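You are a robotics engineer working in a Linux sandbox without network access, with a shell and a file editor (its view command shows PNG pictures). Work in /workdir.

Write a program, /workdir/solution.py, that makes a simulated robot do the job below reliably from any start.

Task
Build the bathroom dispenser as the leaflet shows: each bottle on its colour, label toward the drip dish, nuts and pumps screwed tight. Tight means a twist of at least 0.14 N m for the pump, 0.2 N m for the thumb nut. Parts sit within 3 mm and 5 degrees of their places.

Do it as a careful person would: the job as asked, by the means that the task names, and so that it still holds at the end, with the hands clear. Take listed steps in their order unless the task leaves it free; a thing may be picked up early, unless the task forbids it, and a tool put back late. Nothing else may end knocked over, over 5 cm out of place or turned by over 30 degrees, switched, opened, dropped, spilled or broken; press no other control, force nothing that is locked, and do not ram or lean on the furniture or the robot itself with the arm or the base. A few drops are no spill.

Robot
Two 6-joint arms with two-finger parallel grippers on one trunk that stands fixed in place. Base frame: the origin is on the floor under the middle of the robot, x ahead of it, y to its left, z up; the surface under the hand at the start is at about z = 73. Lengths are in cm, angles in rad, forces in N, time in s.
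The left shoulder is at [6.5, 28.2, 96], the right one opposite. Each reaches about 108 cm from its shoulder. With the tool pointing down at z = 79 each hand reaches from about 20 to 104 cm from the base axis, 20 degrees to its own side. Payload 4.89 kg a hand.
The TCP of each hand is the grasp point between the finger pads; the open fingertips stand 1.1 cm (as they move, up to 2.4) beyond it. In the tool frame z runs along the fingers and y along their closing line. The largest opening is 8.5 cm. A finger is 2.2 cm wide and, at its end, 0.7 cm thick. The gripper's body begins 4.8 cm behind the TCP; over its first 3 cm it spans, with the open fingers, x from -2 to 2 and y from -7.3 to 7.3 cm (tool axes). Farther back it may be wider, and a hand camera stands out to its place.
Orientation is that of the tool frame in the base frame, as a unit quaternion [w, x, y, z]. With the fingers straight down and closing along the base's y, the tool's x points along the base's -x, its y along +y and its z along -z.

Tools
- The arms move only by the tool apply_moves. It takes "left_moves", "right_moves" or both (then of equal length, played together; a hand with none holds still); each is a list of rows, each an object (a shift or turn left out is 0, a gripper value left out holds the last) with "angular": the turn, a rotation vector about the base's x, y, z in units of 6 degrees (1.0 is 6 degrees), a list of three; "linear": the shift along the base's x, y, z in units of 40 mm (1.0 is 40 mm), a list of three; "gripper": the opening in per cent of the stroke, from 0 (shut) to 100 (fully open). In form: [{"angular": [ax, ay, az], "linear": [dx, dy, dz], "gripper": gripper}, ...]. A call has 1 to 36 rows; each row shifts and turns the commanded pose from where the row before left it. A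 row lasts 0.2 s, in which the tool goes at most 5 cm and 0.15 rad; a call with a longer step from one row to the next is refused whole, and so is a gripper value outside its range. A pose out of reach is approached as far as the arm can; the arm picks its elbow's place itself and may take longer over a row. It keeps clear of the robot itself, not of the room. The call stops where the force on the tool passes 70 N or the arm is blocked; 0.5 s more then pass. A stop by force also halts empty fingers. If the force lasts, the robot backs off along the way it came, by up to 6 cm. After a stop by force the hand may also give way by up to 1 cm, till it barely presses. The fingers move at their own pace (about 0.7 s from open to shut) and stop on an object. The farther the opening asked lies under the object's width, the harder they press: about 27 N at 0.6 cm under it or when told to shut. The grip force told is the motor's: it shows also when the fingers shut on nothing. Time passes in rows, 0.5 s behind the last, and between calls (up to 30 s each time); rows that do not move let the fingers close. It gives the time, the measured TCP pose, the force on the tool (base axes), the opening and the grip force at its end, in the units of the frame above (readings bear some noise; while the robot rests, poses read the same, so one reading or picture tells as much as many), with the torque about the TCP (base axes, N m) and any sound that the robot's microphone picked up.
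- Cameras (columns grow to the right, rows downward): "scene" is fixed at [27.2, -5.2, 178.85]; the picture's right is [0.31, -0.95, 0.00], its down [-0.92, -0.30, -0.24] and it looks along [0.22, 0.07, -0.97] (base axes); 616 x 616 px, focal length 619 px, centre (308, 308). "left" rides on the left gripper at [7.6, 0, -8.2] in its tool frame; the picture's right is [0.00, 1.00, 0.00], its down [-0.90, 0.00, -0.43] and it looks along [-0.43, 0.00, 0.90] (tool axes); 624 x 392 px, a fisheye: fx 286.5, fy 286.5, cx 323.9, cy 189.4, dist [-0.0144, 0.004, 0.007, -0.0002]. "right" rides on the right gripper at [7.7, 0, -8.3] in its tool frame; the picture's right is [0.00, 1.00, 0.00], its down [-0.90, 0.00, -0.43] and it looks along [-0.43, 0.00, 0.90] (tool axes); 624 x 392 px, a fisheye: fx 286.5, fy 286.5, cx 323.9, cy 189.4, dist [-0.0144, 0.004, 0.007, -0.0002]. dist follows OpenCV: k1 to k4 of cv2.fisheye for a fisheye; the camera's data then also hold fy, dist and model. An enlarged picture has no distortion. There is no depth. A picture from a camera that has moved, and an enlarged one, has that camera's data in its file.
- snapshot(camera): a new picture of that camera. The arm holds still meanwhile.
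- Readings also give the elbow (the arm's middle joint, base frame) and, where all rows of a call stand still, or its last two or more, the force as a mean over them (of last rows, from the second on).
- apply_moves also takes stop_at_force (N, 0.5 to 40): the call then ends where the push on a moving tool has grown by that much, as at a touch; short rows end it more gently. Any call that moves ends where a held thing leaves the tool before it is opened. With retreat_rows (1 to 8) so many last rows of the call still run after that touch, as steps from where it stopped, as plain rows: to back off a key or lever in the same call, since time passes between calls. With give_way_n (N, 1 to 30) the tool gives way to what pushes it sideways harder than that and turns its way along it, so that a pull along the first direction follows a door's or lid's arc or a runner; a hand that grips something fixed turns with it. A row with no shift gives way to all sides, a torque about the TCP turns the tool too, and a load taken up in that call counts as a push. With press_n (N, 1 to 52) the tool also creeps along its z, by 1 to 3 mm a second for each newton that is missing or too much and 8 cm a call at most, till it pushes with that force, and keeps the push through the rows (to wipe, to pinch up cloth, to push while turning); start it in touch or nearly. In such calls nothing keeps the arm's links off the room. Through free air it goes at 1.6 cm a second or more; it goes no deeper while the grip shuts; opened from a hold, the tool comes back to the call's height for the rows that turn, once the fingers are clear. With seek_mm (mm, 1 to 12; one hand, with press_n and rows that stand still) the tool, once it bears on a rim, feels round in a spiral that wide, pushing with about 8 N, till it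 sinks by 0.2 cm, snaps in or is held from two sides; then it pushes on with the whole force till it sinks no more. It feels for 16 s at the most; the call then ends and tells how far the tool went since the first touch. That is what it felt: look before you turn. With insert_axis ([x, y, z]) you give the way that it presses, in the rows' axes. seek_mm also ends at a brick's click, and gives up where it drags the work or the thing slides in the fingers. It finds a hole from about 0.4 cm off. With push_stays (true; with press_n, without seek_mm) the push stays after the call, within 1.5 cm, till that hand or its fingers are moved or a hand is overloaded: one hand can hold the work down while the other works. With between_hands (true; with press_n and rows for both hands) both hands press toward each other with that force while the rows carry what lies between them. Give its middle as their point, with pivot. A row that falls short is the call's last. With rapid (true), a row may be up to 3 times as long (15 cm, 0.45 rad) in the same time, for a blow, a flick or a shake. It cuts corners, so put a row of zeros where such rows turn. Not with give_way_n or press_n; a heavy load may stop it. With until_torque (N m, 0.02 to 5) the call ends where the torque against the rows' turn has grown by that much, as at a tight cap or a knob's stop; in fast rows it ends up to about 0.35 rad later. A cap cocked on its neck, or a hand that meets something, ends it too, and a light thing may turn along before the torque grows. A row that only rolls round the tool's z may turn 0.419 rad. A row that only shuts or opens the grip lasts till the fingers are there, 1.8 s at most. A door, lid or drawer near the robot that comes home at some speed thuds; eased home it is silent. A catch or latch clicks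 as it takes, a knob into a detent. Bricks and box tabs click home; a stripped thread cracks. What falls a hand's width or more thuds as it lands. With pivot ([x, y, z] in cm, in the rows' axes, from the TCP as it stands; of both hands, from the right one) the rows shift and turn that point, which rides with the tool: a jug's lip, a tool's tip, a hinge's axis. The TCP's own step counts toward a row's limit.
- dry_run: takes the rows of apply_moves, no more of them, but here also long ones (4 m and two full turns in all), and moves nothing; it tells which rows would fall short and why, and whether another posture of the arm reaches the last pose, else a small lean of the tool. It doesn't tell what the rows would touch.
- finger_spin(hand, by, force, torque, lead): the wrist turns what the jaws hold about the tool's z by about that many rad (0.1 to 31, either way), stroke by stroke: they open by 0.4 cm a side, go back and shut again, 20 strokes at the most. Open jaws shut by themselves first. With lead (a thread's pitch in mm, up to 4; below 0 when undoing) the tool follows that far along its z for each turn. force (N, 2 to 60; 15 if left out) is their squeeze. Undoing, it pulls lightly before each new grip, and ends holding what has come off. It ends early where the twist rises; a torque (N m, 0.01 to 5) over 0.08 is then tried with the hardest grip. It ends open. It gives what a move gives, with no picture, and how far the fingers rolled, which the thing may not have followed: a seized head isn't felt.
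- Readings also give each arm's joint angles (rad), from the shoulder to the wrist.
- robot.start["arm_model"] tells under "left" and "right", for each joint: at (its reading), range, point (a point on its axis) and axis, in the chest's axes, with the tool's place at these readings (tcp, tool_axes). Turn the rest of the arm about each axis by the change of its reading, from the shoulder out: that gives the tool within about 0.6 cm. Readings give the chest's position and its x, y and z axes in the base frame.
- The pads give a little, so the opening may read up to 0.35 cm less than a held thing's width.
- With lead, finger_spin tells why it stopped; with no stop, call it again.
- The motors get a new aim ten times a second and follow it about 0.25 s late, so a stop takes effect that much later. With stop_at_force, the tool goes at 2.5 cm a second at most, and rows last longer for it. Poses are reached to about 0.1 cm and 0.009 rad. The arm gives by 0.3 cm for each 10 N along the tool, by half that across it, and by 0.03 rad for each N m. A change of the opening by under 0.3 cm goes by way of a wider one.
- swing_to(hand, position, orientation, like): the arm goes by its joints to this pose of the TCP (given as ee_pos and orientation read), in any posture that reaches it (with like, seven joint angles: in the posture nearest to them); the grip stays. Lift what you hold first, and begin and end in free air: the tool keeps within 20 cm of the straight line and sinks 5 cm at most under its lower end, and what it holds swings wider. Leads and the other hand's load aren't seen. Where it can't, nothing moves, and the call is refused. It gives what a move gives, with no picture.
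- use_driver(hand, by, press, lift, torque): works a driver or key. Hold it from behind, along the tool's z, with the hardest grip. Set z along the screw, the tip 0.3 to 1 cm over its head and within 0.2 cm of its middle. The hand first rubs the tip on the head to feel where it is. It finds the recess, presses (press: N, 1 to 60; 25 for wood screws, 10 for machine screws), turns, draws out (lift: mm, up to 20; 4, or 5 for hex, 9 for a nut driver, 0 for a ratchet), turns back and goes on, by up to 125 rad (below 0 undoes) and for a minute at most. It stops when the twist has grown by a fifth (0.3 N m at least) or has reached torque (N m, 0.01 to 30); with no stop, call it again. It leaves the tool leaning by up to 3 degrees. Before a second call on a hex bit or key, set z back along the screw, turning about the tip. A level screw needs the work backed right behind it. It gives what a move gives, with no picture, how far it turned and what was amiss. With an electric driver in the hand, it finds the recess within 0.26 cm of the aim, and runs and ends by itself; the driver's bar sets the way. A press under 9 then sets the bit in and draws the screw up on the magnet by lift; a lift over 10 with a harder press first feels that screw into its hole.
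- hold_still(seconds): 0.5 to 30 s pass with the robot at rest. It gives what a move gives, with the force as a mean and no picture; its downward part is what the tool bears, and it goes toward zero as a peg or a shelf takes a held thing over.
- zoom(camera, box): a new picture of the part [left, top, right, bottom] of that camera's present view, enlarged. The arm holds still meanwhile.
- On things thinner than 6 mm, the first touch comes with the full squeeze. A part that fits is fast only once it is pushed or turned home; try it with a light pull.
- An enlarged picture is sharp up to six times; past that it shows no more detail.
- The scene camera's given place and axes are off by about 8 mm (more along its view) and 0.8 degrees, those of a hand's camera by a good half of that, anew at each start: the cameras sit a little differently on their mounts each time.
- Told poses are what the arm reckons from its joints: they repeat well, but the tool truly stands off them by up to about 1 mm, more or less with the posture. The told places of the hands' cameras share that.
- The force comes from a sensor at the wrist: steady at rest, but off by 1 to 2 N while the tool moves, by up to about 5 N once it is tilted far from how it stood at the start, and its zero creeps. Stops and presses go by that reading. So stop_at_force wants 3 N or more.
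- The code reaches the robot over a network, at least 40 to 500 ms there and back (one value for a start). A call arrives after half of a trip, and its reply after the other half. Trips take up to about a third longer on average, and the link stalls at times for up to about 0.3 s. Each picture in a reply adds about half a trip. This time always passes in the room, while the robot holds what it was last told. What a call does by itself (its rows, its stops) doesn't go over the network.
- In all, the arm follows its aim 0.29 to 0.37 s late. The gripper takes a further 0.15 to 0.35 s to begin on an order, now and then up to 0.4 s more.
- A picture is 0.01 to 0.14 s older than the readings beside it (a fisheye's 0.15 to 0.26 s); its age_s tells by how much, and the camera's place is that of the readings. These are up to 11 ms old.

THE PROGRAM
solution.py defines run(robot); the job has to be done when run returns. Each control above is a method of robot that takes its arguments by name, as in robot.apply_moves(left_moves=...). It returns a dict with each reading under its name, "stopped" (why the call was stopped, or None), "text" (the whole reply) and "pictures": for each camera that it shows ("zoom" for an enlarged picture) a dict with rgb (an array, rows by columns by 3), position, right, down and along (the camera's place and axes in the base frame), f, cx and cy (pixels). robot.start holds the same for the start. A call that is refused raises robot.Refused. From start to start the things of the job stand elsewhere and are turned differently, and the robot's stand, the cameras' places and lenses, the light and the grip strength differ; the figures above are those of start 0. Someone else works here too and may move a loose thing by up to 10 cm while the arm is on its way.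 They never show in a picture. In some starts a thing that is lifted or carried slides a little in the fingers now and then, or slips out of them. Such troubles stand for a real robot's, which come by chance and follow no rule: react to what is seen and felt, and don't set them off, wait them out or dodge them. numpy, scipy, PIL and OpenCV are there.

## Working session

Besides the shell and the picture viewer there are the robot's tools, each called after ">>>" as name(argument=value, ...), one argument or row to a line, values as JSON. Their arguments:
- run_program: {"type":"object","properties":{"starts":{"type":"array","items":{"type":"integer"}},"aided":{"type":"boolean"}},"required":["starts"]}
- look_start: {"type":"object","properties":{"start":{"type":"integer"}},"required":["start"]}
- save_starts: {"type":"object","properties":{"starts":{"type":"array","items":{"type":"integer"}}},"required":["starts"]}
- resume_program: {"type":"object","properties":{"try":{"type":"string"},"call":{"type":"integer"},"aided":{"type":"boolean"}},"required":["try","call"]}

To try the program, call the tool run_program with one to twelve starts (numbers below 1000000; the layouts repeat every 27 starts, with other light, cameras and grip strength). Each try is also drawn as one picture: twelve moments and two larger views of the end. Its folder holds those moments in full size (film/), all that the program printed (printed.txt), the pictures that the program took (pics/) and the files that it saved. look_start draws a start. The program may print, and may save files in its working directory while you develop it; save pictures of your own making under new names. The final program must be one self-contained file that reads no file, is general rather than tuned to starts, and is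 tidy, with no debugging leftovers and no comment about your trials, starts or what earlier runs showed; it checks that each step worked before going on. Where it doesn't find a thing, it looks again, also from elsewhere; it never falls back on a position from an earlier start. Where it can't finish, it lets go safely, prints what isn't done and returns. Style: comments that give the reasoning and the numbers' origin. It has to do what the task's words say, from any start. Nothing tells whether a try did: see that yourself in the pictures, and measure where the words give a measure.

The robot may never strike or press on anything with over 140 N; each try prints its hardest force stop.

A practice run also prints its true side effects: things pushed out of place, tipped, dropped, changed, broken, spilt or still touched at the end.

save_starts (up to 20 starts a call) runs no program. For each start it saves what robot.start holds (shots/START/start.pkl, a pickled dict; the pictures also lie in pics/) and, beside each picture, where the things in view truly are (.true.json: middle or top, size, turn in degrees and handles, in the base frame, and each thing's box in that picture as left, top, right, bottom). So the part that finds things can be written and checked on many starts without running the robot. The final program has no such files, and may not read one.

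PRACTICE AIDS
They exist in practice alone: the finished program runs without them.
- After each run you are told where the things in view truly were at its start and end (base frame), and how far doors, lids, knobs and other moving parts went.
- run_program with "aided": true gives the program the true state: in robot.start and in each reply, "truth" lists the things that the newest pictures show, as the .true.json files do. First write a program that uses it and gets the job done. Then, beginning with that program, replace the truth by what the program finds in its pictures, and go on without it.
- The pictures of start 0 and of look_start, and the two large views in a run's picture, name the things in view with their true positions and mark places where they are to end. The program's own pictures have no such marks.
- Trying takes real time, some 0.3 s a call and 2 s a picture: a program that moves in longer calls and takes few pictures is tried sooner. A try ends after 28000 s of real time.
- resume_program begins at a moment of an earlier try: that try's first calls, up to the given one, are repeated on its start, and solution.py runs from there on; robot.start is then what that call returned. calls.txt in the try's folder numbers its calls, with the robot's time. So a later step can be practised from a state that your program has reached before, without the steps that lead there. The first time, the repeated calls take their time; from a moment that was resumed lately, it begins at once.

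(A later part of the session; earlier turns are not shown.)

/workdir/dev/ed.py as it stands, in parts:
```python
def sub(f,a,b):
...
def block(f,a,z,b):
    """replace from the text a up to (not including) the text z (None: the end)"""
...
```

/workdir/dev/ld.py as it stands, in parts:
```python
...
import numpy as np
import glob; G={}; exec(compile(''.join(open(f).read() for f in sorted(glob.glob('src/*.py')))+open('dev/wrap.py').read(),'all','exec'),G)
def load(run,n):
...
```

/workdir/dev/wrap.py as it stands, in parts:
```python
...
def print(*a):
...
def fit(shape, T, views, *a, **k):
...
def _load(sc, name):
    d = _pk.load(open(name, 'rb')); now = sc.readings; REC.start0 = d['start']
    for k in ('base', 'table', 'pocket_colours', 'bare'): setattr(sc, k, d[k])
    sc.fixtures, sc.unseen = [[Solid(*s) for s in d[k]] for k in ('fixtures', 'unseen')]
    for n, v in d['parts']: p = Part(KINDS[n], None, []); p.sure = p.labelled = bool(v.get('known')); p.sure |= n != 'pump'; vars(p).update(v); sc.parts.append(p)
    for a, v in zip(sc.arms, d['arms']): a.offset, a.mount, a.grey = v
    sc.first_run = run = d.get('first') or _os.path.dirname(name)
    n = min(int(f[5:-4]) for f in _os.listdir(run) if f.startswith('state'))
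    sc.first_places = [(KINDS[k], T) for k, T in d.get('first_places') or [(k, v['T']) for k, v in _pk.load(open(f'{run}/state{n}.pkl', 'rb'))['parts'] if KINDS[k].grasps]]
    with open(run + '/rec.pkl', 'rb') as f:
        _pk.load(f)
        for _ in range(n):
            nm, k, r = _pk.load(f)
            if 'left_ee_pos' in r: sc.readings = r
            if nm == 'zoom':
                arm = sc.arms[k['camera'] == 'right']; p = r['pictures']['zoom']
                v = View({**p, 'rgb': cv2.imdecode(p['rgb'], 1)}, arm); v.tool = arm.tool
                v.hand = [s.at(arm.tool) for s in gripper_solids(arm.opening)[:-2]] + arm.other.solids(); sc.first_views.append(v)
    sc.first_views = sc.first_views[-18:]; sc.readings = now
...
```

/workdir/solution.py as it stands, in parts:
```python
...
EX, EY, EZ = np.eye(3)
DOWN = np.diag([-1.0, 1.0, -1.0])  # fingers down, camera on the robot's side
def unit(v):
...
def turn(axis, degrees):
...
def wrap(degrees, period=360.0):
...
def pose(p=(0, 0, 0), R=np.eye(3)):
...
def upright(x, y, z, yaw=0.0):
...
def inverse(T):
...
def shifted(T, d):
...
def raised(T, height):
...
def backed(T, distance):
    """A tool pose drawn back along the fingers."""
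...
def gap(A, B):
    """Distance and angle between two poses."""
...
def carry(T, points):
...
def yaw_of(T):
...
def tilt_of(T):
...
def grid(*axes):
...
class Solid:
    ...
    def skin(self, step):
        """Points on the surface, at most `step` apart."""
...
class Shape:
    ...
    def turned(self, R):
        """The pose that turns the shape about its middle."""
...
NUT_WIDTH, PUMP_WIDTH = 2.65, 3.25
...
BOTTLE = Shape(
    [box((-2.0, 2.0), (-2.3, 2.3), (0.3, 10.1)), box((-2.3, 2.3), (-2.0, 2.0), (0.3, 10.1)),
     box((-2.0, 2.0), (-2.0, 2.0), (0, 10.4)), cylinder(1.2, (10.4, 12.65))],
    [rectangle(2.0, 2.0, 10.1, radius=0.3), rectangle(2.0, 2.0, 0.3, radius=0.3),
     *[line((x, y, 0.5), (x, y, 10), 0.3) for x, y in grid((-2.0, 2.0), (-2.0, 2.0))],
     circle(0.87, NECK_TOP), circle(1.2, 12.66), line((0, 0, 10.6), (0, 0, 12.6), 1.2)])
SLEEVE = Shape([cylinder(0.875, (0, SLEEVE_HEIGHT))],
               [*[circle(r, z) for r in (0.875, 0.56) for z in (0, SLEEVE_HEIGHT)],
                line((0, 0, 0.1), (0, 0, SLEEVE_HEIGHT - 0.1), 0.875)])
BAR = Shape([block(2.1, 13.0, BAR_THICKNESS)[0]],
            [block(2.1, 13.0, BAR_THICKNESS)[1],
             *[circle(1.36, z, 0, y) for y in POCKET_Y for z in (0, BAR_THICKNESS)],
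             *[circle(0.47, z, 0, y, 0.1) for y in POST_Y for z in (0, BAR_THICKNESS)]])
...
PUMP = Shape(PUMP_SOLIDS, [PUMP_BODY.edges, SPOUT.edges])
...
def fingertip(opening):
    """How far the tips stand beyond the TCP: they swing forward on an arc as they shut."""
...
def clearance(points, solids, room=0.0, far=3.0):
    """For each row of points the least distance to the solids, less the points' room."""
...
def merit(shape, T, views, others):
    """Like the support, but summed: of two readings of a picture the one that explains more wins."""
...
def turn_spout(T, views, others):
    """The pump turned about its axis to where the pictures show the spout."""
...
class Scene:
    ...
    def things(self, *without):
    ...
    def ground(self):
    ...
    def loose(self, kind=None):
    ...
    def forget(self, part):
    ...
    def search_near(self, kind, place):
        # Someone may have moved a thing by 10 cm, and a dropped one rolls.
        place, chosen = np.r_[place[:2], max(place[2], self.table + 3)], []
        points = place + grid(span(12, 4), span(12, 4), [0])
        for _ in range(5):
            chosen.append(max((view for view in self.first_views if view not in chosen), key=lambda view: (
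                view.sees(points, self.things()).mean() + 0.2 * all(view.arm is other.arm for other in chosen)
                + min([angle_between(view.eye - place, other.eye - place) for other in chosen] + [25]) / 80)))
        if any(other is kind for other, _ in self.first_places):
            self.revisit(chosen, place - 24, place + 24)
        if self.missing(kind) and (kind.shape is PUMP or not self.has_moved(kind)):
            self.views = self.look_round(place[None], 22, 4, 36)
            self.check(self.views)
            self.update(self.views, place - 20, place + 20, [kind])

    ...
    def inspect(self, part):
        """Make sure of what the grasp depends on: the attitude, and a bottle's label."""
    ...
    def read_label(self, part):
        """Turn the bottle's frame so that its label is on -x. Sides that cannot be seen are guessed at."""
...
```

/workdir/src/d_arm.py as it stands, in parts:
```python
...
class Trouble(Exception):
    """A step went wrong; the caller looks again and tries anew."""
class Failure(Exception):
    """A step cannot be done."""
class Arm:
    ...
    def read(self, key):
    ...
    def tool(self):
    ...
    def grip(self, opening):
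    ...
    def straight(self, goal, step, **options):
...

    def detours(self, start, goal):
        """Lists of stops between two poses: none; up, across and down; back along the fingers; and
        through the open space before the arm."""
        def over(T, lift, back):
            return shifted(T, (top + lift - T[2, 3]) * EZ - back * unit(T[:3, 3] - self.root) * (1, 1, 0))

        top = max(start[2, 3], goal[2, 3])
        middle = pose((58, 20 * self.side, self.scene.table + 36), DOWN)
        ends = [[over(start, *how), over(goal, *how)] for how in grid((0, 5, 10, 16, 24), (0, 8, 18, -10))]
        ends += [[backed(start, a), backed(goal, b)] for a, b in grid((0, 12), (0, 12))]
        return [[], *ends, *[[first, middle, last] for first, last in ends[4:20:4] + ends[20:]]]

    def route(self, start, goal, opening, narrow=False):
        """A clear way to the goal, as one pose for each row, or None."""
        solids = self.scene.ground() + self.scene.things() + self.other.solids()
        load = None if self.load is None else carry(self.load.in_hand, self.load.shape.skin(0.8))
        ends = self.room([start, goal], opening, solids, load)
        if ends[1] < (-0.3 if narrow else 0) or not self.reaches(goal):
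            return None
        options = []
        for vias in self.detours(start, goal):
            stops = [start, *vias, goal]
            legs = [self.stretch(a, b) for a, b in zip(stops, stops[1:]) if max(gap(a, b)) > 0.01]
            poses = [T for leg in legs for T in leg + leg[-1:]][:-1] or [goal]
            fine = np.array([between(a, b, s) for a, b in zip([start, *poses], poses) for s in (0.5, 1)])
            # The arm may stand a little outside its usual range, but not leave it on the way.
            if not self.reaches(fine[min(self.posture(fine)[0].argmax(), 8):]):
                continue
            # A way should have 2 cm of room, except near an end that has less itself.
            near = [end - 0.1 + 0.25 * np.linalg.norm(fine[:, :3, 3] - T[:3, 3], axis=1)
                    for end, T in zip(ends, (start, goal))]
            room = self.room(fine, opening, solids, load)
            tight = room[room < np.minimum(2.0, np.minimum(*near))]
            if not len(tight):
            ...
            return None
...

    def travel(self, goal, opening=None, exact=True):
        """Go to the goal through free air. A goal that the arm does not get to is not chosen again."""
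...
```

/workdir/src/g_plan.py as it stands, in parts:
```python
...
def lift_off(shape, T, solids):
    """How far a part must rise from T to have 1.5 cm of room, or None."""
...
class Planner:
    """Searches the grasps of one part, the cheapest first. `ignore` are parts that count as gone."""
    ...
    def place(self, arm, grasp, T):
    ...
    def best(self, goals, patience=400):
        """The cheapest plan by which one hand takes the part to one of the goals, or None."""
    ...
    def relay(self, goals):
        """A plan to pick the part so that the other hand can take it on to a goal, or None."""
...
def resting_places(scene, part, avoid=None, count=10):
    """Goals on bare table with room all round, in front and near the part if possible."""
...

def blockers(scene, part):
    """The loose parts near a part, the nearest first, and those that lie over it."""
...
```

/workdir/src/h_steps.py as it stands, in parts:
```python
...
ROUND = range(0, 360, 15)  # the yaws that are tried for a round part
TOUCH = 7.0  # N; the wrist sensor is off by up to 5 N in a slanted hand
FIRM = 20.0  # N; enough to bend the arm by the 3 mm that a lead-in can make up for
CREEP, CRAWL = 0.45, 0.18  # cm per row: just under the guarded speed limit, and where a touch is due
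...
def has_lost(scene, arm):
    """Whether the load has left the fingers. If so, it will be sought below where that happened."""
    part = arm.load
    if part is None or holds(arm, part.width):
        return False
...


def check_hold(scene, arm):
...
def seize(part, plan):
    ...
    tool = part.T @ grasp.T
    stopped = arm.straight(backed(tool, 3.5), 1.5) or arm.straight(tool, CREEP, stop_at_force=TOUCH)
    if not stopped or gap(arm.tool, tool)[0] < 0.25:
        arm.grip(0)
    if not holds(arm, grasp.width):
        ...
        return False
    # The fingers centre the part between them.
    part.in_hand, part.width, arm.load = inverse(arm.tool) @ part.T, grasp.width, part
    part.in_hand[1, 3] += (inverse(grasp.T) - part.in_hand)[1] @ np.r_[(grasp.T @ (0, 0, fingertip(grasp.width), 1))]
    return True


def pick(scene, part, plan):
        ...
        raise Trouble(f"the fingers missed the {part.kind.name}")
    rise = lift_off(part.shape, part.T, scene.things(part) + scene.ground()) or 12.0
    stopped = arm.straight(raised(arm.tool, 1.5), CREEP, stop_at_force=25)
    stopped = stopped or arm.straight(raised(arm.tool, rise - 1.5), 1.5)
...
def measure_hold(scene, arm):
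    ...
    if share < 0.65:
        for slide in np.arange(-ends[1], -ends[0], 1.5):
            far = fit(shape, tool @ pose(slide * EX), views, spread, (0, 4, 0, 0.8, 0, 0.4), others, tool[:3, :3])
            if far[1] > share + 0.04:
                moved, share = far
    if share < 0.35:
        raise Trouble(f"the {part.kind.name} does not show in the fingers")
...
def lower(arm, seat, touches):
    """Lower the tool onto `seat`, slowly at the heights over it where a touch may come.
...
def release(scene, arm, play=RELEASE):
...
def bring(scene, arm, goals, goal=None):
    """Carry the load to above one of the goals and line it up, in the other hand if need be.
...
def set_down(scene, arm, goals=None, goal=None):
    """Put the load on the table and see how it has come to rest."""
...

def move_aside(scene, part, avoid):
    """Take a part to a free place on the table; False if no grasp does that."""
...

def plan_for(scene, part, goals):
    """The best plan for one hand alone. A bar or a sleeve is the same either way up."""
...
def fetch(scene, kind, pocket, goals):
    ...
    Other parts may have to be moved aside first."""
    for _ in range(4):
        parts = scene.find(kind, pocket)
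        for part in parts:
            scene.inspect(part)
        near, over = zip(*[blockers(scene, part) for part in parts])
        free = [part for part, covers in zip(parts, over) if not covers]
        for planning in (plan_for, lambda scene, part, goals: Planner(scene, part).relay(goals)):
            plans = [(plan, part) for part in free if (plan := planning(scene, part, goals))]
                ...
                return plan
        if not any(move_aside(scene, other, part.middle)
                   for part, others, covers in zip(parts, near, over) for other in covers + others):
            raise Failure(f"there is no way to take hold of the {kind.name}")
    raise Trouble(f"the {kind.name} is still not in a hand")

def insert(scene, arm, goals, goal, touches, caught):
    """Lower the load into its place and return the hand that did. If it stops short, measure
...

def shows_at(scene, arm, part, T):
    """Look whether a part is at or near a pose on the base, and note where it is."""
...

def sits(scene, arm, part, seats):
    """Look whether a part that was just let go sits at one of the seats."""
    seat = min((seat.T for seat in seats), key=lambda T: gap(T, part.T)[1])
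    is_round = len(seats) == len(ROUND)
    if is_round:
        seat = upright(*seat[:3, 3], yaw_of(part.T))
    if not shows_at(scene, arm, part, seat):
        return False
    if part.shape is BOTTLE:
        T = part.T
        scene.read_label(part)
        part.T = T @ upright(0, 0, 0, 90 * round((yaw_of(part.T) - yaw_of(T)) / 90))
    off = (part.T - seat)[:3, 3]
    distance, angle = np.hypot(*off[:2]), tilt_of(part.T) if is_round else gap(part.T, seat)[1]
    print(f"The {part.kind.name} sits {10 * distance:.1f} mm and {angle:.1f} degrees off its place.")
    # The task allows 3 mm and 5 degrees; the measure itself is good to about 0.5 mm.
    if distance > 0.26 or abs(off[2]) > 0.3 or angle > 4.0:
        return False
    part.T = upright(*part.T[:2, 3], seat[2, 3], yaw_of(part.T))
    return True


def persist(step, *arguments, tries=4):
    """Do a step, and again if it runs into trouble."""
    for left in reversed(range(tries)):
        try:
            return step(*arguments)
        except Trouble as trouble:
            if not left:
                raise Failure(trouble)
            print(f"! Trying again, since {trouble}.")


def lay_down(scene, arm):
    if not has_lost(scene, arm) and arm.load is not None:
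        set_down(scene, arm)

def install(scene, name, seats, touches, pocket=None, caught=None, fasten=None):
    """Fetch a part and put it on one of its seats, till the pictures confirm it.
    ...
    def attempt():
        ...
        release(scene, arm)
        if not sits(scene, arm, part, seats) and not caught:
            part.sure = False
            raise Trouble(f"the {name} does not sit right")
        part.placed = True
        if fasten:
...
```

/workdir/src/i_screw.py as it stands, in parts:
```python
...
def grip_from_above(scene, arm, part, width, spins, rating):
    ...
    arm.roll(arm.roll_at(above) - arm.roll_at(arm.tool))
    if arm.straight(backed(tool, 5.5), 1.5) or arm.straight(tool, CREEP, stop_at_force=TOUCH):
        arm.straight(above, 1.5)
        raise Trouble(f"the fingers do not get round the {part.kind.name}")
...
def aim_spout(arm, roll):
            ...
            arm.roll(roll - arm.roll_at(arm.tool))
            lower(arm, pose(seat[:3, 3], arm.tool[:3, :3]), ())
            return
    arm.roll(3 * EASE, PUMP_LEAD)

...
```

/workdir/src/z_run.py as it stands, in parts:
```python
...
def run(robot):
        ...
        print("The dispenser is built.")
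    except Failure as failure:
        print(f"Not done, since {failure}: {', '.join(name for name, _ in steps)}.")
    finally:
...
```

View /workdir/dev/v.png

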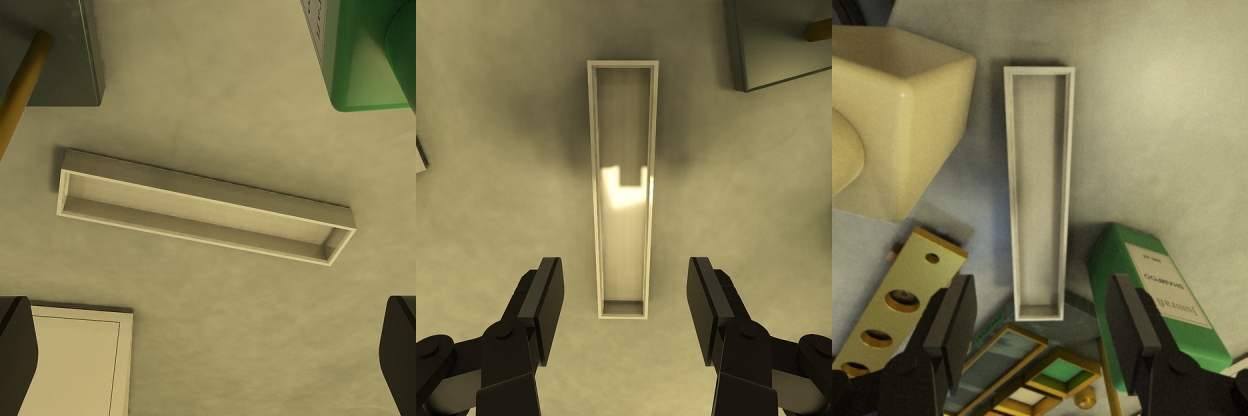

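```bash
cd /workdir && cat > /tmp/e4.py <<'EOF'
import sys; sys.path.insert(0,'dev')
from ed import *
f='src/h_steps.py'
sub(f,'''    stopped = arm.straight(backed(tool, 3.5), 1.5) or arm.straight(tool, CREEP, stop_at_force=TOUCH)
    if not stopped or gap(arm.tool, tool)[0] < 0.25:
''','''    if not arm.straight(tool, CREEP, stop_at_force=TOUCH) or gap(arm.tool, tool)[0] < 0.25:
''')
sub(f,'''    # The fingers centre the part between them.
    part.in_hand, part.width, arm.load = inverse(arm.tool) @ part.T, grasp.width, part
    part.in_hand[1, 3] += (inverse(grasp.T) - part.in_hand)[1] @ np.r_[(grasp.T @ (0, 0, fingertip(grasp.width), 1))]
    return True
''','''    part.in_hand, part.width, arm.load = inverse(arm.tool) @ part.T, grasp.width, part
    # The fingers centre what lies between their tips.
    part.in_hand[1, 3] -= carry(part.in_hand @ grasp.T, fingertip(grasp.width) * EZ)[1]
    return True
''')
sub(f,'''    rise = lift_off(part.shape, part.T, scene.things(part) + scene.ground()) or 12.0
''','''    for other in neighbours(scene, part, 0.5):  # what it touches may shift
        other.sure = False
    rise = lift_off(part.shape, part.T, scene.things(part) + scene.ground()) or 12.0
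''')
sub(f,'''        for slide in np.arange(-ends[1], -ends[0], 1.5):
            far = fit(shape, tool @ pose(slide * EX), views, spread, (0, 4, 0, 0.8, 0, 0.4), others, tool[:3, :3])
            if far[1] > share + 0.04:
                moved, share = far
''','''        for slide in np.arange(-ends[1], -ends[0], 1.5):
            far = fit(shape, tool @ pose(slide * EX), views, spread, (0, 4, 0, 0.8, 0, 0.4), others, tool[:3, :3])
            if far[1] > share + 0.04 and merit(shape, far[0], views, others) > merit(shape, moved, views, others):
                moved, share = far
''')
block(f,'def move_aside','def plan_for','''def let_go(scene, arm):
    """Lower the load over free table till something touches, however it sits in the fingers."""
    part = arm.load
    for goal in sorted(resting_places(scene, part), key=lambda goal: goal.cost):
        T = pose(carry(goal.T, part.shape.middle) + 22 * EZ, turn(EZ, yaw_of(goal.T)) @ DOWN)
        if arm.route(arm.tool, T, arm.opening):
            arm.travel(T)
            arm.straight(raised(T, scene.table + fingertip(part.width) + 0.3 - T[2, 3]), CREEP, stop_at_force=TOUCH)
            release(scene, arm)
            scene.forget(part)
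            return
    raise Trouble(f"there is no place to put the {part.kind.name} down")


def lay_down(scene, arm):
    """Empty a hand: properly if that works, else at least gently."""
    for way in (set_down, let_go):
        if not has_lost(scene, arm) and arm.load is not None:
            try:
                way(scene, arm)
            except Trouble:
                if way is let_go:
                    raise


def move_aside(scene, part, avoid):
    """Take a part to a free place on the table; False if no grasp does that."""
    scene.inspect(part)
    goals, planner = resting_places(scene, part, avoid), Planner(scene, part)
    plan = planner.best(goals, patience=1500) or planner.relay(goals)
    if plan:
        pick(scene, part, plan)
        set_down(scene, plan.arm, goals, plan.goal)
    return bool(plan)


def make_room(scene, part, goals):
    """Move away one of the parts that keep the hands from this one; False if there is none."""
    def is_free(gone):
        planner = Planner(scene, part, ignore=gone)
        return planner.best(goals) or planner.relay(goals)

    near = covers(scene, part) or neighbours(scene, part, 12.0)
    if not covers(scene, part):
        near = [other for other in near if is_free([other])] + (near if is_free(near) else [])
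    return any(move_aside(scene, other, part.middle) for other in near)


''')
block(f,'''        near, over = zip(''','''        for planning in''','''        free = [part for part in parts if not covers(scene, part)]
''')
block(f,'''        if not any(move_aside(scene, other, part.middle)
''','''            raise Failure(f"there is no way to take''','''        if not any(make_room(scene, part, goals) for part in parts):
''')
sub(f,'''    raise Trouble(f"the {kind.name} is still not in a hand")''','''    raise Failure(f"the {kind.name} stays out of the hands' reach")''')
sub(f,'''    for _ in range(4):
        parts = scene.find''','''    for _ in range(5):
        parts = scene.find''')
block(f,'''    part = arm.load
    for miss in''','def shows_at','''    part, miss = arm.load, np.zeros(3)
    for guess in 0.12 * np.array([0 * EX, EX, -EX, EY, -EY, EX + EY, -EX - EY]):
        arm, goal, seat = bring(scene, arm, goals, goal)
        above, unloaded = arm.tool, arm.read("contact_force")
        left = lower(arm, shifted(seat, miss), touches)
        # Heights are known to about 0.15 cm, and the lowest thing to stop on is 0.35 cm high.
        if 0.3 <= left < min(touches) - 0.15:  # it is in, and only rubs
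            arm.straight(raised(arm.tool, -left - 0.2), CRAWL, stop_at_force=FIRM)
            left = arm.tool[2, 3] - seat[2, 3]
        check_hold(scene, arm)
        if left < 0.3 and (caught is None or caught(arm)):
            return arm
        print(f"The {part.kind.name} did not go home ({left:.1f} cm short); lifting it to try again.")
        # A rim's slope pushes the way that the part has to go; 2 N is beyond the sensor's error.
        push = (arm.read("contact_force") - unloaded) * (1, 1, 0)
        miss = miss + 0.12 * unit(push) if np.linalg.norm(push) > 2 else guess
        arm.straight(raised(arm.tool, above[2, 3] - arm.tool[2, 3]), 1.0)
    raise Trouble(f"the {part.kind.name} does not go in")


''')
block(f,'def sits','def persist','''def sits(scene, arm, part, seats):
    """Look whether a part that was just let go sits at one of the seats; if in doubt, look closer."""
    def nearest_seat():
        if part.shape in (BAR, SLEEVE) and tilt_of(part.T) > 90:
            part.T = part.T @ part.shape.turned(turn(EY, 180))
        seat = min((seat.T for seat in seats), key=lambda T: gap(T, part.T)[1])
        return upright(*seat[:3, 3], yaw_of(part.T)) if len(seats) == len(ROUND) else seat

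    def is_there():
        seat = nearest_seat()
        off = (part.T - seat)[:3, 3]
        distance, angle = np.hypot(*off[:2]), gap(part.T, seat)[1]
        print(f"The {part.kind.name} sits {10 * distance:.1f} mm and {angle:.1f} degrees off its place.")
        # The task allows 3 mm and 5 degrees; the measure itself is good to about 0.5 mm.
        if distance > 0.26 or abs(off[2]) > 0.3 or angle > 4.0:
            return False
        part.T = upright(*part.T[:2, 3], seat[2, 3], yaw_of(part.T))
        return True

    if shows_at(scene, arm, part, nearest_seat()):
        if part.shape is PUMP:
            part.T = turn_spout(part.T, part.views, scene.things(part))
        if part.shape is BOTTLE:
            T = part.T
            scene.read_label(part)
            part.T = T @ upright(0, 0, 0, 90 * round((yaw_of(part.T) - yaw_of(T)) / 90))
        if is_there():
            return True
    part.sure = part.labelled = False
    scene.inspect(part)
    return is_there()


''')
block(f,'''def lay_down(scene, arm):
    if not has_lost''','def install','')
sub(f,'''        if not sits(scene, arm, part, seats) and not caught:
            part.sure = False
            raise Trouble(f"the {name} does not sit right")
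''','''        if caught:
            part.T = upright(*seats[0].T[:3, 3])  # its thread holds it there
        elif not sits(scene, arm, part, seats):
            raise Trouble(f"the {name} does not sit right")
''')
block('src/g_plan.py','def blockers',None,'''def neighbours(scene, part, within):
    """The loose parts within a distance of a part, the nearest first."""
    points = carry(part.T, part.shape.skin(0.8))[None]
    distances = {other: clearance(points, other.solids, far=within)[0] for other in scene.loose() if other is not part}
    return sorted((other for other in distances if distances[other] < within), key=distances.get)


def covers(scene, part):
    """The loose parts that lie over a part."""
    above = carry(part.T, part.shape.skin(0.8))[None] + np.arange(0.5, 12, 0.5)[:, None, None] * EZ
    return [other for other in neighbours(scene, part, 12.0) if clearance(above, other.solids).min() < -0.1]
''')
f='src/i_screw.py'
sub(f,'''            lower(arm, pose(seat[:3, 3], arm.tool[:3, :3]), ())
            return
''','''            seat = pose(seat[:3, 3], arm.tool[:3, :3])
            if lower(arm, seat, ()) > 0.3:  # it rides on the neck's rim; let free, it slides on by itself
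                arm.grip(PUMP_WIDTH + 1.4)
                arm.straight(seat, CREEP, stop_at_force=TOUCH)
                arm.grip(0)
            return
''')
sub(f,'''    if arm.straight(backed(tool, 5.5), 1.5) or arm.straight(tool, CREEP, stop_at_force=TOUCH):
''','''    if arm.straight(tool, CREEP, stop_at_force=TOUCH):
''')
f='src/d_arm.py'
block(f,'    def detours(self','    def route(self','''    def detours(self, start, goal):
        """Lists of stops from one pose to another: straight; up, across and down; back along the
        fingers; through the open space before the arm; and, with a load, low for part of the way."""
        def over(T, lift, back=0):
            return shifted(T, (top + lift - T[2, 3]) * EZ - back * unit(T[:3, 3] - self.root) * (1, 1, 0))

        top = max(start[2, 3], goal[2, 3])
        middle = pose((58, 20 * self.side, self.scene.table + 36), DOWN)
        ends = [[over(start, *how), over(goal, *how)] for how in grid((0, 5, 10, 16, 24), (0, 8, 18, -10))]
        ends += [[backed(start, a), backed(goal, b)] for a, b in grid((0, 12), (0, 12))]
        vias = [[], *ends, *[[first, middle, last] for first, last in ends[4:20:4] + ends[20:]]]
        if self.load is None:
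            return [[start, *stops, goal] for stops in vias]
        for share, lift in grid((0.4, 0.7), (0, 5, 10)):
            low = shifted(start, share * (goal - start)[:3, 3] * (1, 1, 0) + 1.5 * EZ)
            vias.append([raised(start, 1.5), low, over(low, lift), over(goal, lift)])
        return sorted(([start, *stops, goal] for stops in vias), key=self.hazard)

    def hazard(self, stops):
        """A way's length, weighted by what a fall of the load would do there: it should be
        carried low, and 12 cm or more from the table's edge."""
        edge, total = self.scene.bare[:, 0].min(), 0.0
        for a, b in zip(stops, stops[1:]):
            x, _, z = np.linspace(*[carry(T @ self.load.in_hand, self.load.shape.middle) for T in (a, b)], 10).T
            weight = 0.5 + (z - self.scene.table) / 10 + np.clip(edge + 12 - x, 0, None) / 2
            total += weight.mean() * (gap(a, b)[0] + 2)
        return total

''')
sub(f,'''        for vias in self.detours(start, goal):
            stops = [start, *vias, goal]
''','''        for stops in self.detours(start, goal):
''')
sub('src/z_run.py','''    except Failure as failure:
''','''    except Exception as failure:  # whatever it is, the hands are still to be cleared
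''')
sub('dev/wrap.py',"_run = run\n","""_run = run
_persist = persist
def persist(step, *a, **k):
    try: return _persist(step, *a, **k)
    except (Failure, Trouble): raise
    except Exception: print('CRASH', _tb.format_exc()); raise
""")
EOF
python3 /tmp/e4.py && python3 dev/build.py wrap.py && python3 -m pyflakes solution.py 2>/dev/null | head; python3 - <<'EOF'
import pickle,glob
for f in glob.glob('/workdir/runs/025_*/state43.pkl'):
    d=pickle.load(open(f,'rb')); b=d['bare']; import numpy as np
    print(f[14:26], d['base'][:2,3].round(), b[:,0].min().round(1), np.percentile(b[:,0],[1,3]).round(1), [(p[1]['T'][0,3].round()) for p in d['parts'] if p[0]=='bar'])
EOF
```

```text
2685 lines
025_start2/s [56. -4.] 30.0 [32. 34.] [np.float64(43.0)]
025_start21/ [61.  6.] 35.0 [38.4 39. ] [np.float64(47.0)]
025_start17/ [71. -4.] 45.0 [47. 49.] [np.float64(57.0)]
025_start7/s [66. 11.] 40.0 [44. 44.] [np.float64(52.0)]
025_start13/ [61. -9.] 34.9 [38.1 38.9] [np.float64(47.0)]
025_start11/ [71.  1.] 44.9 [46.9 48.9] [np.float64(57.0)]
025_start0/s [56.  6.] 30.0 [32. 34.] [np.float64(42.0)]
025_start4/s [56.  1.] 30.0 [34. 34.] [np.float64(43.0)]
```

```bash
cd /workdir; ls; wc -l src/*.py; grep -n "hazard" -n src/*.py
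```

```text
dev
pics
runs
shots
solution.py
src
start0
   238 src/a_geometry.py
   134 src/b_models.py
   236 src/c_fit.py
   275 src/d_arm.py
   389 src/e_find.py
   488 src/f_scene.py
   239 src/g_plan.py
   359 src/h_steps.py
   147 src/i_screw.py
    63 src/z_run.py
  2568 total
# NOTES (dev only)
Leaflet: 1 base 2 dish 3 bottles 4 sleeves 5 bar 6 nuts 7 pumps; top view shows spouts toward the dish. Pockets left->right: green, cream, orange.
27 layouts saved in shots/N (dev/m.py prints truth). Base at x 56..71,y -9..16; bar (-14,0), sleeves (+4/+11,-20.5), rack (-1,-30.5), leaflet ~(+32,-4), flask handle (-2.5,+47.8). Table z=73.
Pumps lie (head down 10 deg), or hang upright on rack edge (5,7,8,15,16,20,22,24,26), or are in the table gap (1: tilt150, 5: tilt127). Scene camera varies a lot -> use hand cameras.
apply_moves returns no pictures; zoom = 624x624 pinhole with same axes as camera. Hand camera error up to 1.2 cm along view -> self-calibrate on base (gives 0.2 mm consistency).
Dims: base 12x27x2, pockets x=2.6 pitch 6 outer 2.68 inner 2.54 top 3.3, patch 2.0; dish frame x=-3.5 outer 2.18x8.88 w .19 top 2.7; posts (2.6,+-11.6) r .38 top 14.4
bottle half 2.3 shoulder 10.4 neck r1.2 top 12.8 ri .87; label on truth -y face. pump: collar r1.62 z0..1.8, stem .45, head r1.18 z3.2..4.4, spout z4.05 len3.35, tip -8.85 r.26
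nut r1.3 h1.4, r2 1.04, r3 .9 at 1.75; sleeve r.875 ri.56 h10.5; board 12x4x.75; rack 22x4x9.4 holes r.4 pitch 7.5; bar holes R1.35 r.47
Gripper: tip 1.1 open, 2.25 at 3.4cm, 2.4 shut; pad 3.75 long; finger outer = op/2+1.25; knuckle +-7.3 open(z-3.3..-9.2), 6.6 at 3.4, 6.1 shut; box x-5.3 z-7.8..-12.2; camera x6.3..9.7 z-7.9..-11.6
src/d_arm.py:186:        return sorted(([start, *stops, goal] for stops in vias), key=self.hazard)
src/d_arm.py:188:    def hazard(self, stops):
```

```bash
cd /workdir; cat src/d_arm.py
```

```text
# ----------------------------------------------------------------------------
# The arms
# ----------------------------------------------------------------------------
class Trouble(Exception):
    """A step went wrong; the caller looks again and tries anew."""


class Failure(Exception):
    """A step cannot be done."""


class Arm:
    """One arm with its gripper and camera. Poses are in the frame that both arms share."""

    ROLL_LIMIT = 164.0  # the last joint stops at 170 degrees

    def __init__(self, scene, name):
        self.scene, self.name, self.side = scene, name, 1 if name == "left" else -1
        start = scene.readings
        model = start["arm_model"][name]
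        point, axis = np.array(model["point"]), np.array(model["axis"])
        self.root = point[0] + start["chest position"]
        self.upper = np.linalg.norm(np.cross(point[3] - point[1], axis[1]))
        self.fore = np.linalg.norm(np.cross(point[4] - point[3], axis[1]))
        self.inward = abs((point[5] - point[0]) @ axis[1])
        self.wrist = abs((point[6] - point[5]) @ axis[5])
        self.hand = np.linalg.norm(np.cross(model["tcp"] - point[5], axis[5]))
        self.limits = np.array(model["range"])
        # Calibration finds what the told positions lack, how the camera sits on its mount,
        # and the tone in which it shows the table.
        self.offset, self.mount, self.grey = np.zeros(3), np.eye(4), np.zeros(3)
        self.lens = start["pictures"][name]
        self.camera = inverse(self.tool) @ View(self.lens, self).told
        self.load = None  # the part in the fingers
        self.barred = []  # tool poses that the arm turned out not to get to
        self.other = None

    def read(self, key):
        return np.array(self.scene.readings[f"{self.name}_{key}"], float)

    @property
    def tool(self):
        w, *xyz = self.read("orientation")
        return pose(self.read("ee_pos") + self.offset, Rotation.from_quat([*xyz, w]).as_matrix())

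    @property
    def opening(self):
        return float(np.clip(self.read("opening"), 0, FULL_OPENING))

    # -- kinematics --
    def plane(self, wrist, z):
        """The arm's forward direction, the normal of its plane, and the second wrist axis."""
        r = wrist - self.root
        lean = np.arcsin(np.minimum(self.inward / np.hypot(r[:, 0], r[:, 1]), 1))
        psi = np.arctan2(r[:, 1], r[:, 0]) + self.side * lean
        forward = np.c_[np.cos(psi), np.sin(psi), 0 * psi]
        normal = np.cross(EZ, forward)
        return forward, normal, unit(np.cross(z, normal))

    def posture(self, poses):
        """For each pose: whether the arm reaches it in its elbow-up posture, the roll of
        the last joint, and the chain of points from the elbow to the flange."""
        poses = np.reshape(poses, (-1, 4, 4))
        x, z = poses[:, :3, 0], poses[:, :3, 2]
        wrist = poses[:, :3, 3] - self.hand * z
        forward, normal, axis = self.plane(wrist, z)
        end = wrist - self.wrist * axis + self.side * self.inward * normal
        r, h = ((end - self.root) * forward).sum(1), end[:, 2] - self.root[2]
        a, b = self.upper, self.fore
        bend = np.arccos(np.clip((r * r + h * h - a * a - b * b) / (2 * a * b), -1, 1))
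        lift = np.arctan2(r, h) - np.arctan2(b * np.sin(bend), a + b * np.cos(bend))
        pitch = lift + bend - np.arctan2(-axis[:, 2], (axis * forward).sum(1))
        roll = np.degrees(np.arctan2((np.cross(x, axis) * z).sum(1), -(x * axis).sum(1)))
        elbow = self.root + a * (np.sin(lift)[:, None] * forward + np.cos(lift)[:, None] * EZ)
        # Keep away from the stretched elbow, the wrist's singular, sideways pose, and the trunk.
        ok = (bend > 0.3) & (np.abs((z * normal).sum(1)) < 0.9) & (np.hypot(elbow[:, 0], elbow[:, 1]) > 22)
        ok &= np.abs(roll) < self.ROLL_LIMIT
        for angle, (low, high) in zip((lift, bend, pitch), self.limits[[1, 3, 4]]):
            ok &= (angle > low + 0.1) & (angle < high - 0.1)
        for T in self.barred:
            ok &= (np.linalg.norm(wrist - backed(T, self.hand)[:3, 3], axis=1) > 4) | (z @ T[:3, 2] < 0.97)
        return ok, roll, np.stack([elbow, end, wrist - self.wrist * axis, wrist, wrist + 8 * z], 1)

    def reaches(self, poses):
        return self.posture(poses)[0].all()

    def roll_at(self, T):
        return self.posture(T)[1][0]

    def solids(self, tool=None):
        """The arm as it stands, or with the tool at a pose; its joint housings are 12 cm wide."""
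        tool = self.tool if tool is None else tool
        chain = self.posture(tool)[2][0]
        links = [rod(p - 5 * unit(q - p), q + 5 * unit(q - p), 6.0) for p, q in zip(chain, chain[1:4])]
        load = [] if self.load is None else self.load.shape.at(tool @ self.load.in_hand)
        return links + [rod(chain[3], chain[4], 5.0)] + [solid.at(tool) for solid in gripper_solids(self.opening)] + load

    def room(self, poses, opening, solids, load=None):
        """The clearance of arm, hand and load points at each pose."""
        poses = np.reshape(poses, (-1, 4, 4))
        chain = self.posture(poses)[2]
        skin, room = gripper_skin(round(opening, 1))
        if load is not None:
            skin, room = np.vstack([skin, load]), np.r_[room, np.zeros(len(load))]
        share = np.linspace(0, 1, 6)[:, None, None, None]
        links = np.concatenate(share * chain[:, 1:] + (1 - share) * chain[:, :-1], axis=1)
        return np.minimum(clearance(carry_all(poses, skin), solids, room), clearance(links, solids, 6.5))

    def stretch(self, A, B, step=4.5):
        """Poses from A to B. The roll goes the way that the last joint can, and a sine
        profile eases both ends, since the arm follows late and would cut corners."""
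        rolls = self.posture([A, B])[1]
        swing = angle_between(A[:3, 2], B[:3, 2])
        pivot = unit(np.cross(A[:3, 2], B[:3, 2])) * np.radians(swing)
        n = int(max(gap(A, B)[0] / step, swing / 8, abs(rolls[1] - rolls[0]) / 8)) + 1
        while True:
            s = np.arange(n + 1) / n
            s = s - 0.5 * np.sin(2 * np.pi * s) / (2 * np.pi) * min(1, 6 / n)
            p = A[:3, 3] + np.outer(s, B[:3, 3] - A[:3, 3])
            z = Rotation.from_rotvec(np.outer(s, pivot)).apply(A[:3, 2].copy())
            roll = np.radians(rolls[0] + s * (rolls[1] - rolls[0]))
            x = Rotation.from_rotvec(roll[:, None] * z).apply(-self.plane(p - self.hand * z, z)[2])
            poses = [pose(pi, frame(zi, xi)) for pi, zi, xi in zip(p, z, x)]
            # A row may go 5 cm and 8.6 degrees.
            if n > 150 or all(np.less(gap(a, b), (4.9, 8.4)).all() for a, b in zip(poses, poses[1:])):
                return poses[1:]
            n += 1

    # -- moves --
    def call(self, control, **arguments):
        try:
            reply = getattr(self.scene.robot, control)(**arguments)
        except self.scene.robot.Refused as refusal:
            raise Trouble(f"{control} was refused: {refusal}")
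        if f"{self.name}_ee_pos" in reply:
            self.scene.readings = reply
        return reply

    def play(self, poses, opening=None, rest=0, **options):
        """Go through the poses, one row each, and rest; return why the arm stopped, if it did."""
        rows = [{"linear": ((b[:3, 3] - a[:3, 3]) / 4).tolist(),
                 "angular": (np.degrees(rotvec(b[:3, :3] @ a[:3, :3].T)) / 6).tolist()}
                for a, b in zip([self.tool, *poses], poses)] + [{} for _ in range(rest)]
        if opening is not None:
            rows[0]["gripper"] = float(np.clip(100 * opening / FULL_OPENING, 0, 100))
        for first in range(0, len(rows), 36):
            stopped = self.call("apply_moves", **{f"{self.name}_moves": rows[first:first + 36]},
                                **options)["stopped"]
            if stopped:
                return stopped
        return None

    def grip(self, opening):
        self.play([], opening, rest=1)

    def straight(self, goal, step, **options):
        start = self.tool
        distance, angle = gap(start, goal)
        n = int(max(distance / step, angle / 8)) + 1
        return self.play([between(start, goal, (k + 1) / n) for k in range(n)], **options)

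    def roll(self, degrees, lead=0.0, step=22.0, **options):
        """Turn about the fingers' axis, clockwise as the hand sees it, and follow a thread's lead."""
        start, n = self.tool, int(abs(degrees) / step) + 1
        return self.play([start @ upright(0, 0, lead * angle / 360, angle)
                          for angle in np.linspace(0, degrees, n + 1)[1:]], **options)

    def detours(self, start, goal):
        """Lists of stops from one pose to another: straight; up, across and down; back along the
        fingers; through the open space before the arm; and, with a load, low for part of the way."""
        def over(T, lift, back=0):
            return shifted(T, (top + lift - T[2, 3]) * EZ - back * unit(T[:3, 3] - self.root) * (1, 1, 0))

        top = max(start[2, 3], goal[2, 3])
        middle = pose((58, 20 * self.side, self.scene.table + 36), DOWN)
        ends = [[over(start, *how), over(goal, *how)] for how in grid((0, 5, 10, 16, 24), (0, 8, 18, -10))]
        ends += [[backed(start, a), backed(goal, b)] for a, b in grid((0, 12), (0, 12))]
        vias = [[], *ends, *[[first, middle, last] for first, last in ends[4:20:4] + ends[20:]]]
        if self.load is None:
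            return [[start, *stops, goal] for stops in vias]
        for share, lift in grid((0.4, 0.7), (0, 5, 10)):
            low = shifted(start, share * (goal - start)[:3, 3] * (1, 1, 0) + 1.5 * EZ)
            vias.append([raised(start, 1.5), low, over(low, lift), over(goal, lift)])
        return sorted(([start, *stops, goal] for stops in vias), key=self.hazard)

    def hazard(self, stops):
        """A way's length, weighted by what a fall of the load would do there: it should be
        carried low, and 12 cm or more from the table's edge."""
        edge, total = self.scene.bare[:, 0].min(), 0.0
        for a, b in zip(stops, stops[1:]):
            x, _, z = np.linspace(*[carry(T @ self.load.in_hand, self.load.shape.middle) for T in (a, b)], 10).T
            weight = 0.5 + (z - self.scene.table) / 10 + np.clip(edge + 12 - x, 0, None) / 2
            total += weight.mean() * (gap(a, b)[0] + 2)
        return total

    def route(self, start, goal, opening, narrow=False):
        """A clear way to the goal, as one pose for each row, or None."""
        solids = self.scene.ground() + self.scene.things() + self.other.solids()
        load = None if self.load is None else carry(self.load.in_hand, self.load.shape.skin(0.8))
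        ends = self.room([start, goal], opening, solids, load)
        if ends[1] < (-0.3 if narrow else 0) or not self.reaches(goal):
            return None
        options = []
        for stops in self.detours(start, goal):
            legs = [self.stretch(a, b) for a, b in zip(stops, stops[1:]) if max(gap(a, b)) > 0.01]
            poses = [T for leg in legs for T in leg + leg[-1:]][:-1] or [goal]
            fine = np.array([between(a, b, s) for a, b in zip([start, *poses], poses) for s in (0.5, 1)])
            # The arm may stand a little outside its usual range, but not leave it on the way.
            if not self.reaches(fine[min(self.posture(fine)[0].argmax(), 8):]):
                continue
            # A way should have 2 cm of room, except near an end that has less itself.
            near = [end - 0.1 + 0.25 * np.linalg.norm(fine[:, :3, 3] - T[:3, 3], axis=1)
                    for end, T in zip(ends, (start, goal))]
            room = self.room(fine, opening, solids, load)
            tight = room[room < np.minimum(2.0, np.minimum(*near))]
            if not len(tight):
                return poses
            options.append((tight.min() - 0.002 * len(poses), poses))
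        room, poses = max(options, key=lambda option: option[0], default=(-np.inf, None))
        if not narrow or room < min(0.4, ends.min() - 0.3):
            return None
        # A narrow way is taken at a third of the speed, at which the arm keeps to it.
        return [between(a, b, s) for a, b in zip([start, *poses], poses) for s in (1 / 3, 2 / 3, 1)]

    def travel(self, goal, opening=None, exact=True):
        """Go to the goal through free air. A goal that the arm does not get to is not chosen again."""
        widest = self.opening if opening is None else max(opening, self.opening)
        poses = self.route(self.tool, goal, widest) or self.route(self.tool, goal, opening or widest, narrow=True)
        stopped = poses and self.play(poses, opening, rest=2)
        if stopped:
            raise Trouble(f"the {self.name} arm was {stopped.split(';')[0]}")
        if not np.less(gap(self.tool, goal), (1.0, 3.0)).all():
            self.barred.append(goal)
            if exact or not poses:
                raise Trouble(f"the {self.name} arm {'fell short' if poses else 'has no clear way'}")

    def parking_place(self):
        """Beside the base and out of the other arm's way, with a side view of the space above it."""
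        if self.scene.base is None:
            return pose(self.root + (32, 8 * self.side, 16), DOWN)
        return self.viewpoint(self.scene.base[:3, 3] + (ROW_X, 0, 15), 50, -70 * self.side, 30)

    def park(self):
        place = self.parking_place()
        if max(gap(self.tool, place)) > 3:
            self.barred = [T for T in self.barred if gap(T, place)[0] > 8]
            self.travel(place, FULL_OPENING if self.load is None else None)

    # -- the camera --
    def viewpoint(self, target, distance, azimuth, elevation, facing=None):
        """The tool pose from which the camera looks at the target in this direction,
        with the hand turned to face that way or another."""
        right = turn(EZ, azimuth if facing is None else facing) @ EY
        R = frame(turn(EZ, azimuth) @ turn(EY, elevation) @ EX, right)
        return pose(target - distance * R[:, 2], R) @ inverse(self.camera)

    def shoot(self, target=None, radius=0.0):
        """An enlarged picture of the ball round the target, or of the view's whole middle."""
        lens = self.lens
        size = np.array(lens["rgb"].shape[1::-1])
        middle, half = np.array([lens["cx"], lens["cy"]]), 160.0
        if target is not None:
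            x = carry(inverse(self.tool @ self.camera @ self.mount), target)
            # In the fisheye the distance from the centre is the angle; 52 px is sixfold.
            middle = middle + lens["f"] * np.radians(angle_between(x, EZ)) * unit(x[:2])
            half = np.clip(lens["f"] * np.arctan2(radius, np.linalg.norm(x)), 52, 180)
        middle = np.clip(middle, half, size - half)
        box_ = np.rint(np.r_[middle - half, middle + half]).astype(int).tolist()
        picture = self.call("zoom", camera=self.name, box=box_)["pictures"]["zoom"]
        view = View(picture, self)
        view.tool = self.tool
        view.hand = [solid.at(self.tool) for solid in gripper_solids(self.opening)[:-2]] + self.other.solids()
        return view
```

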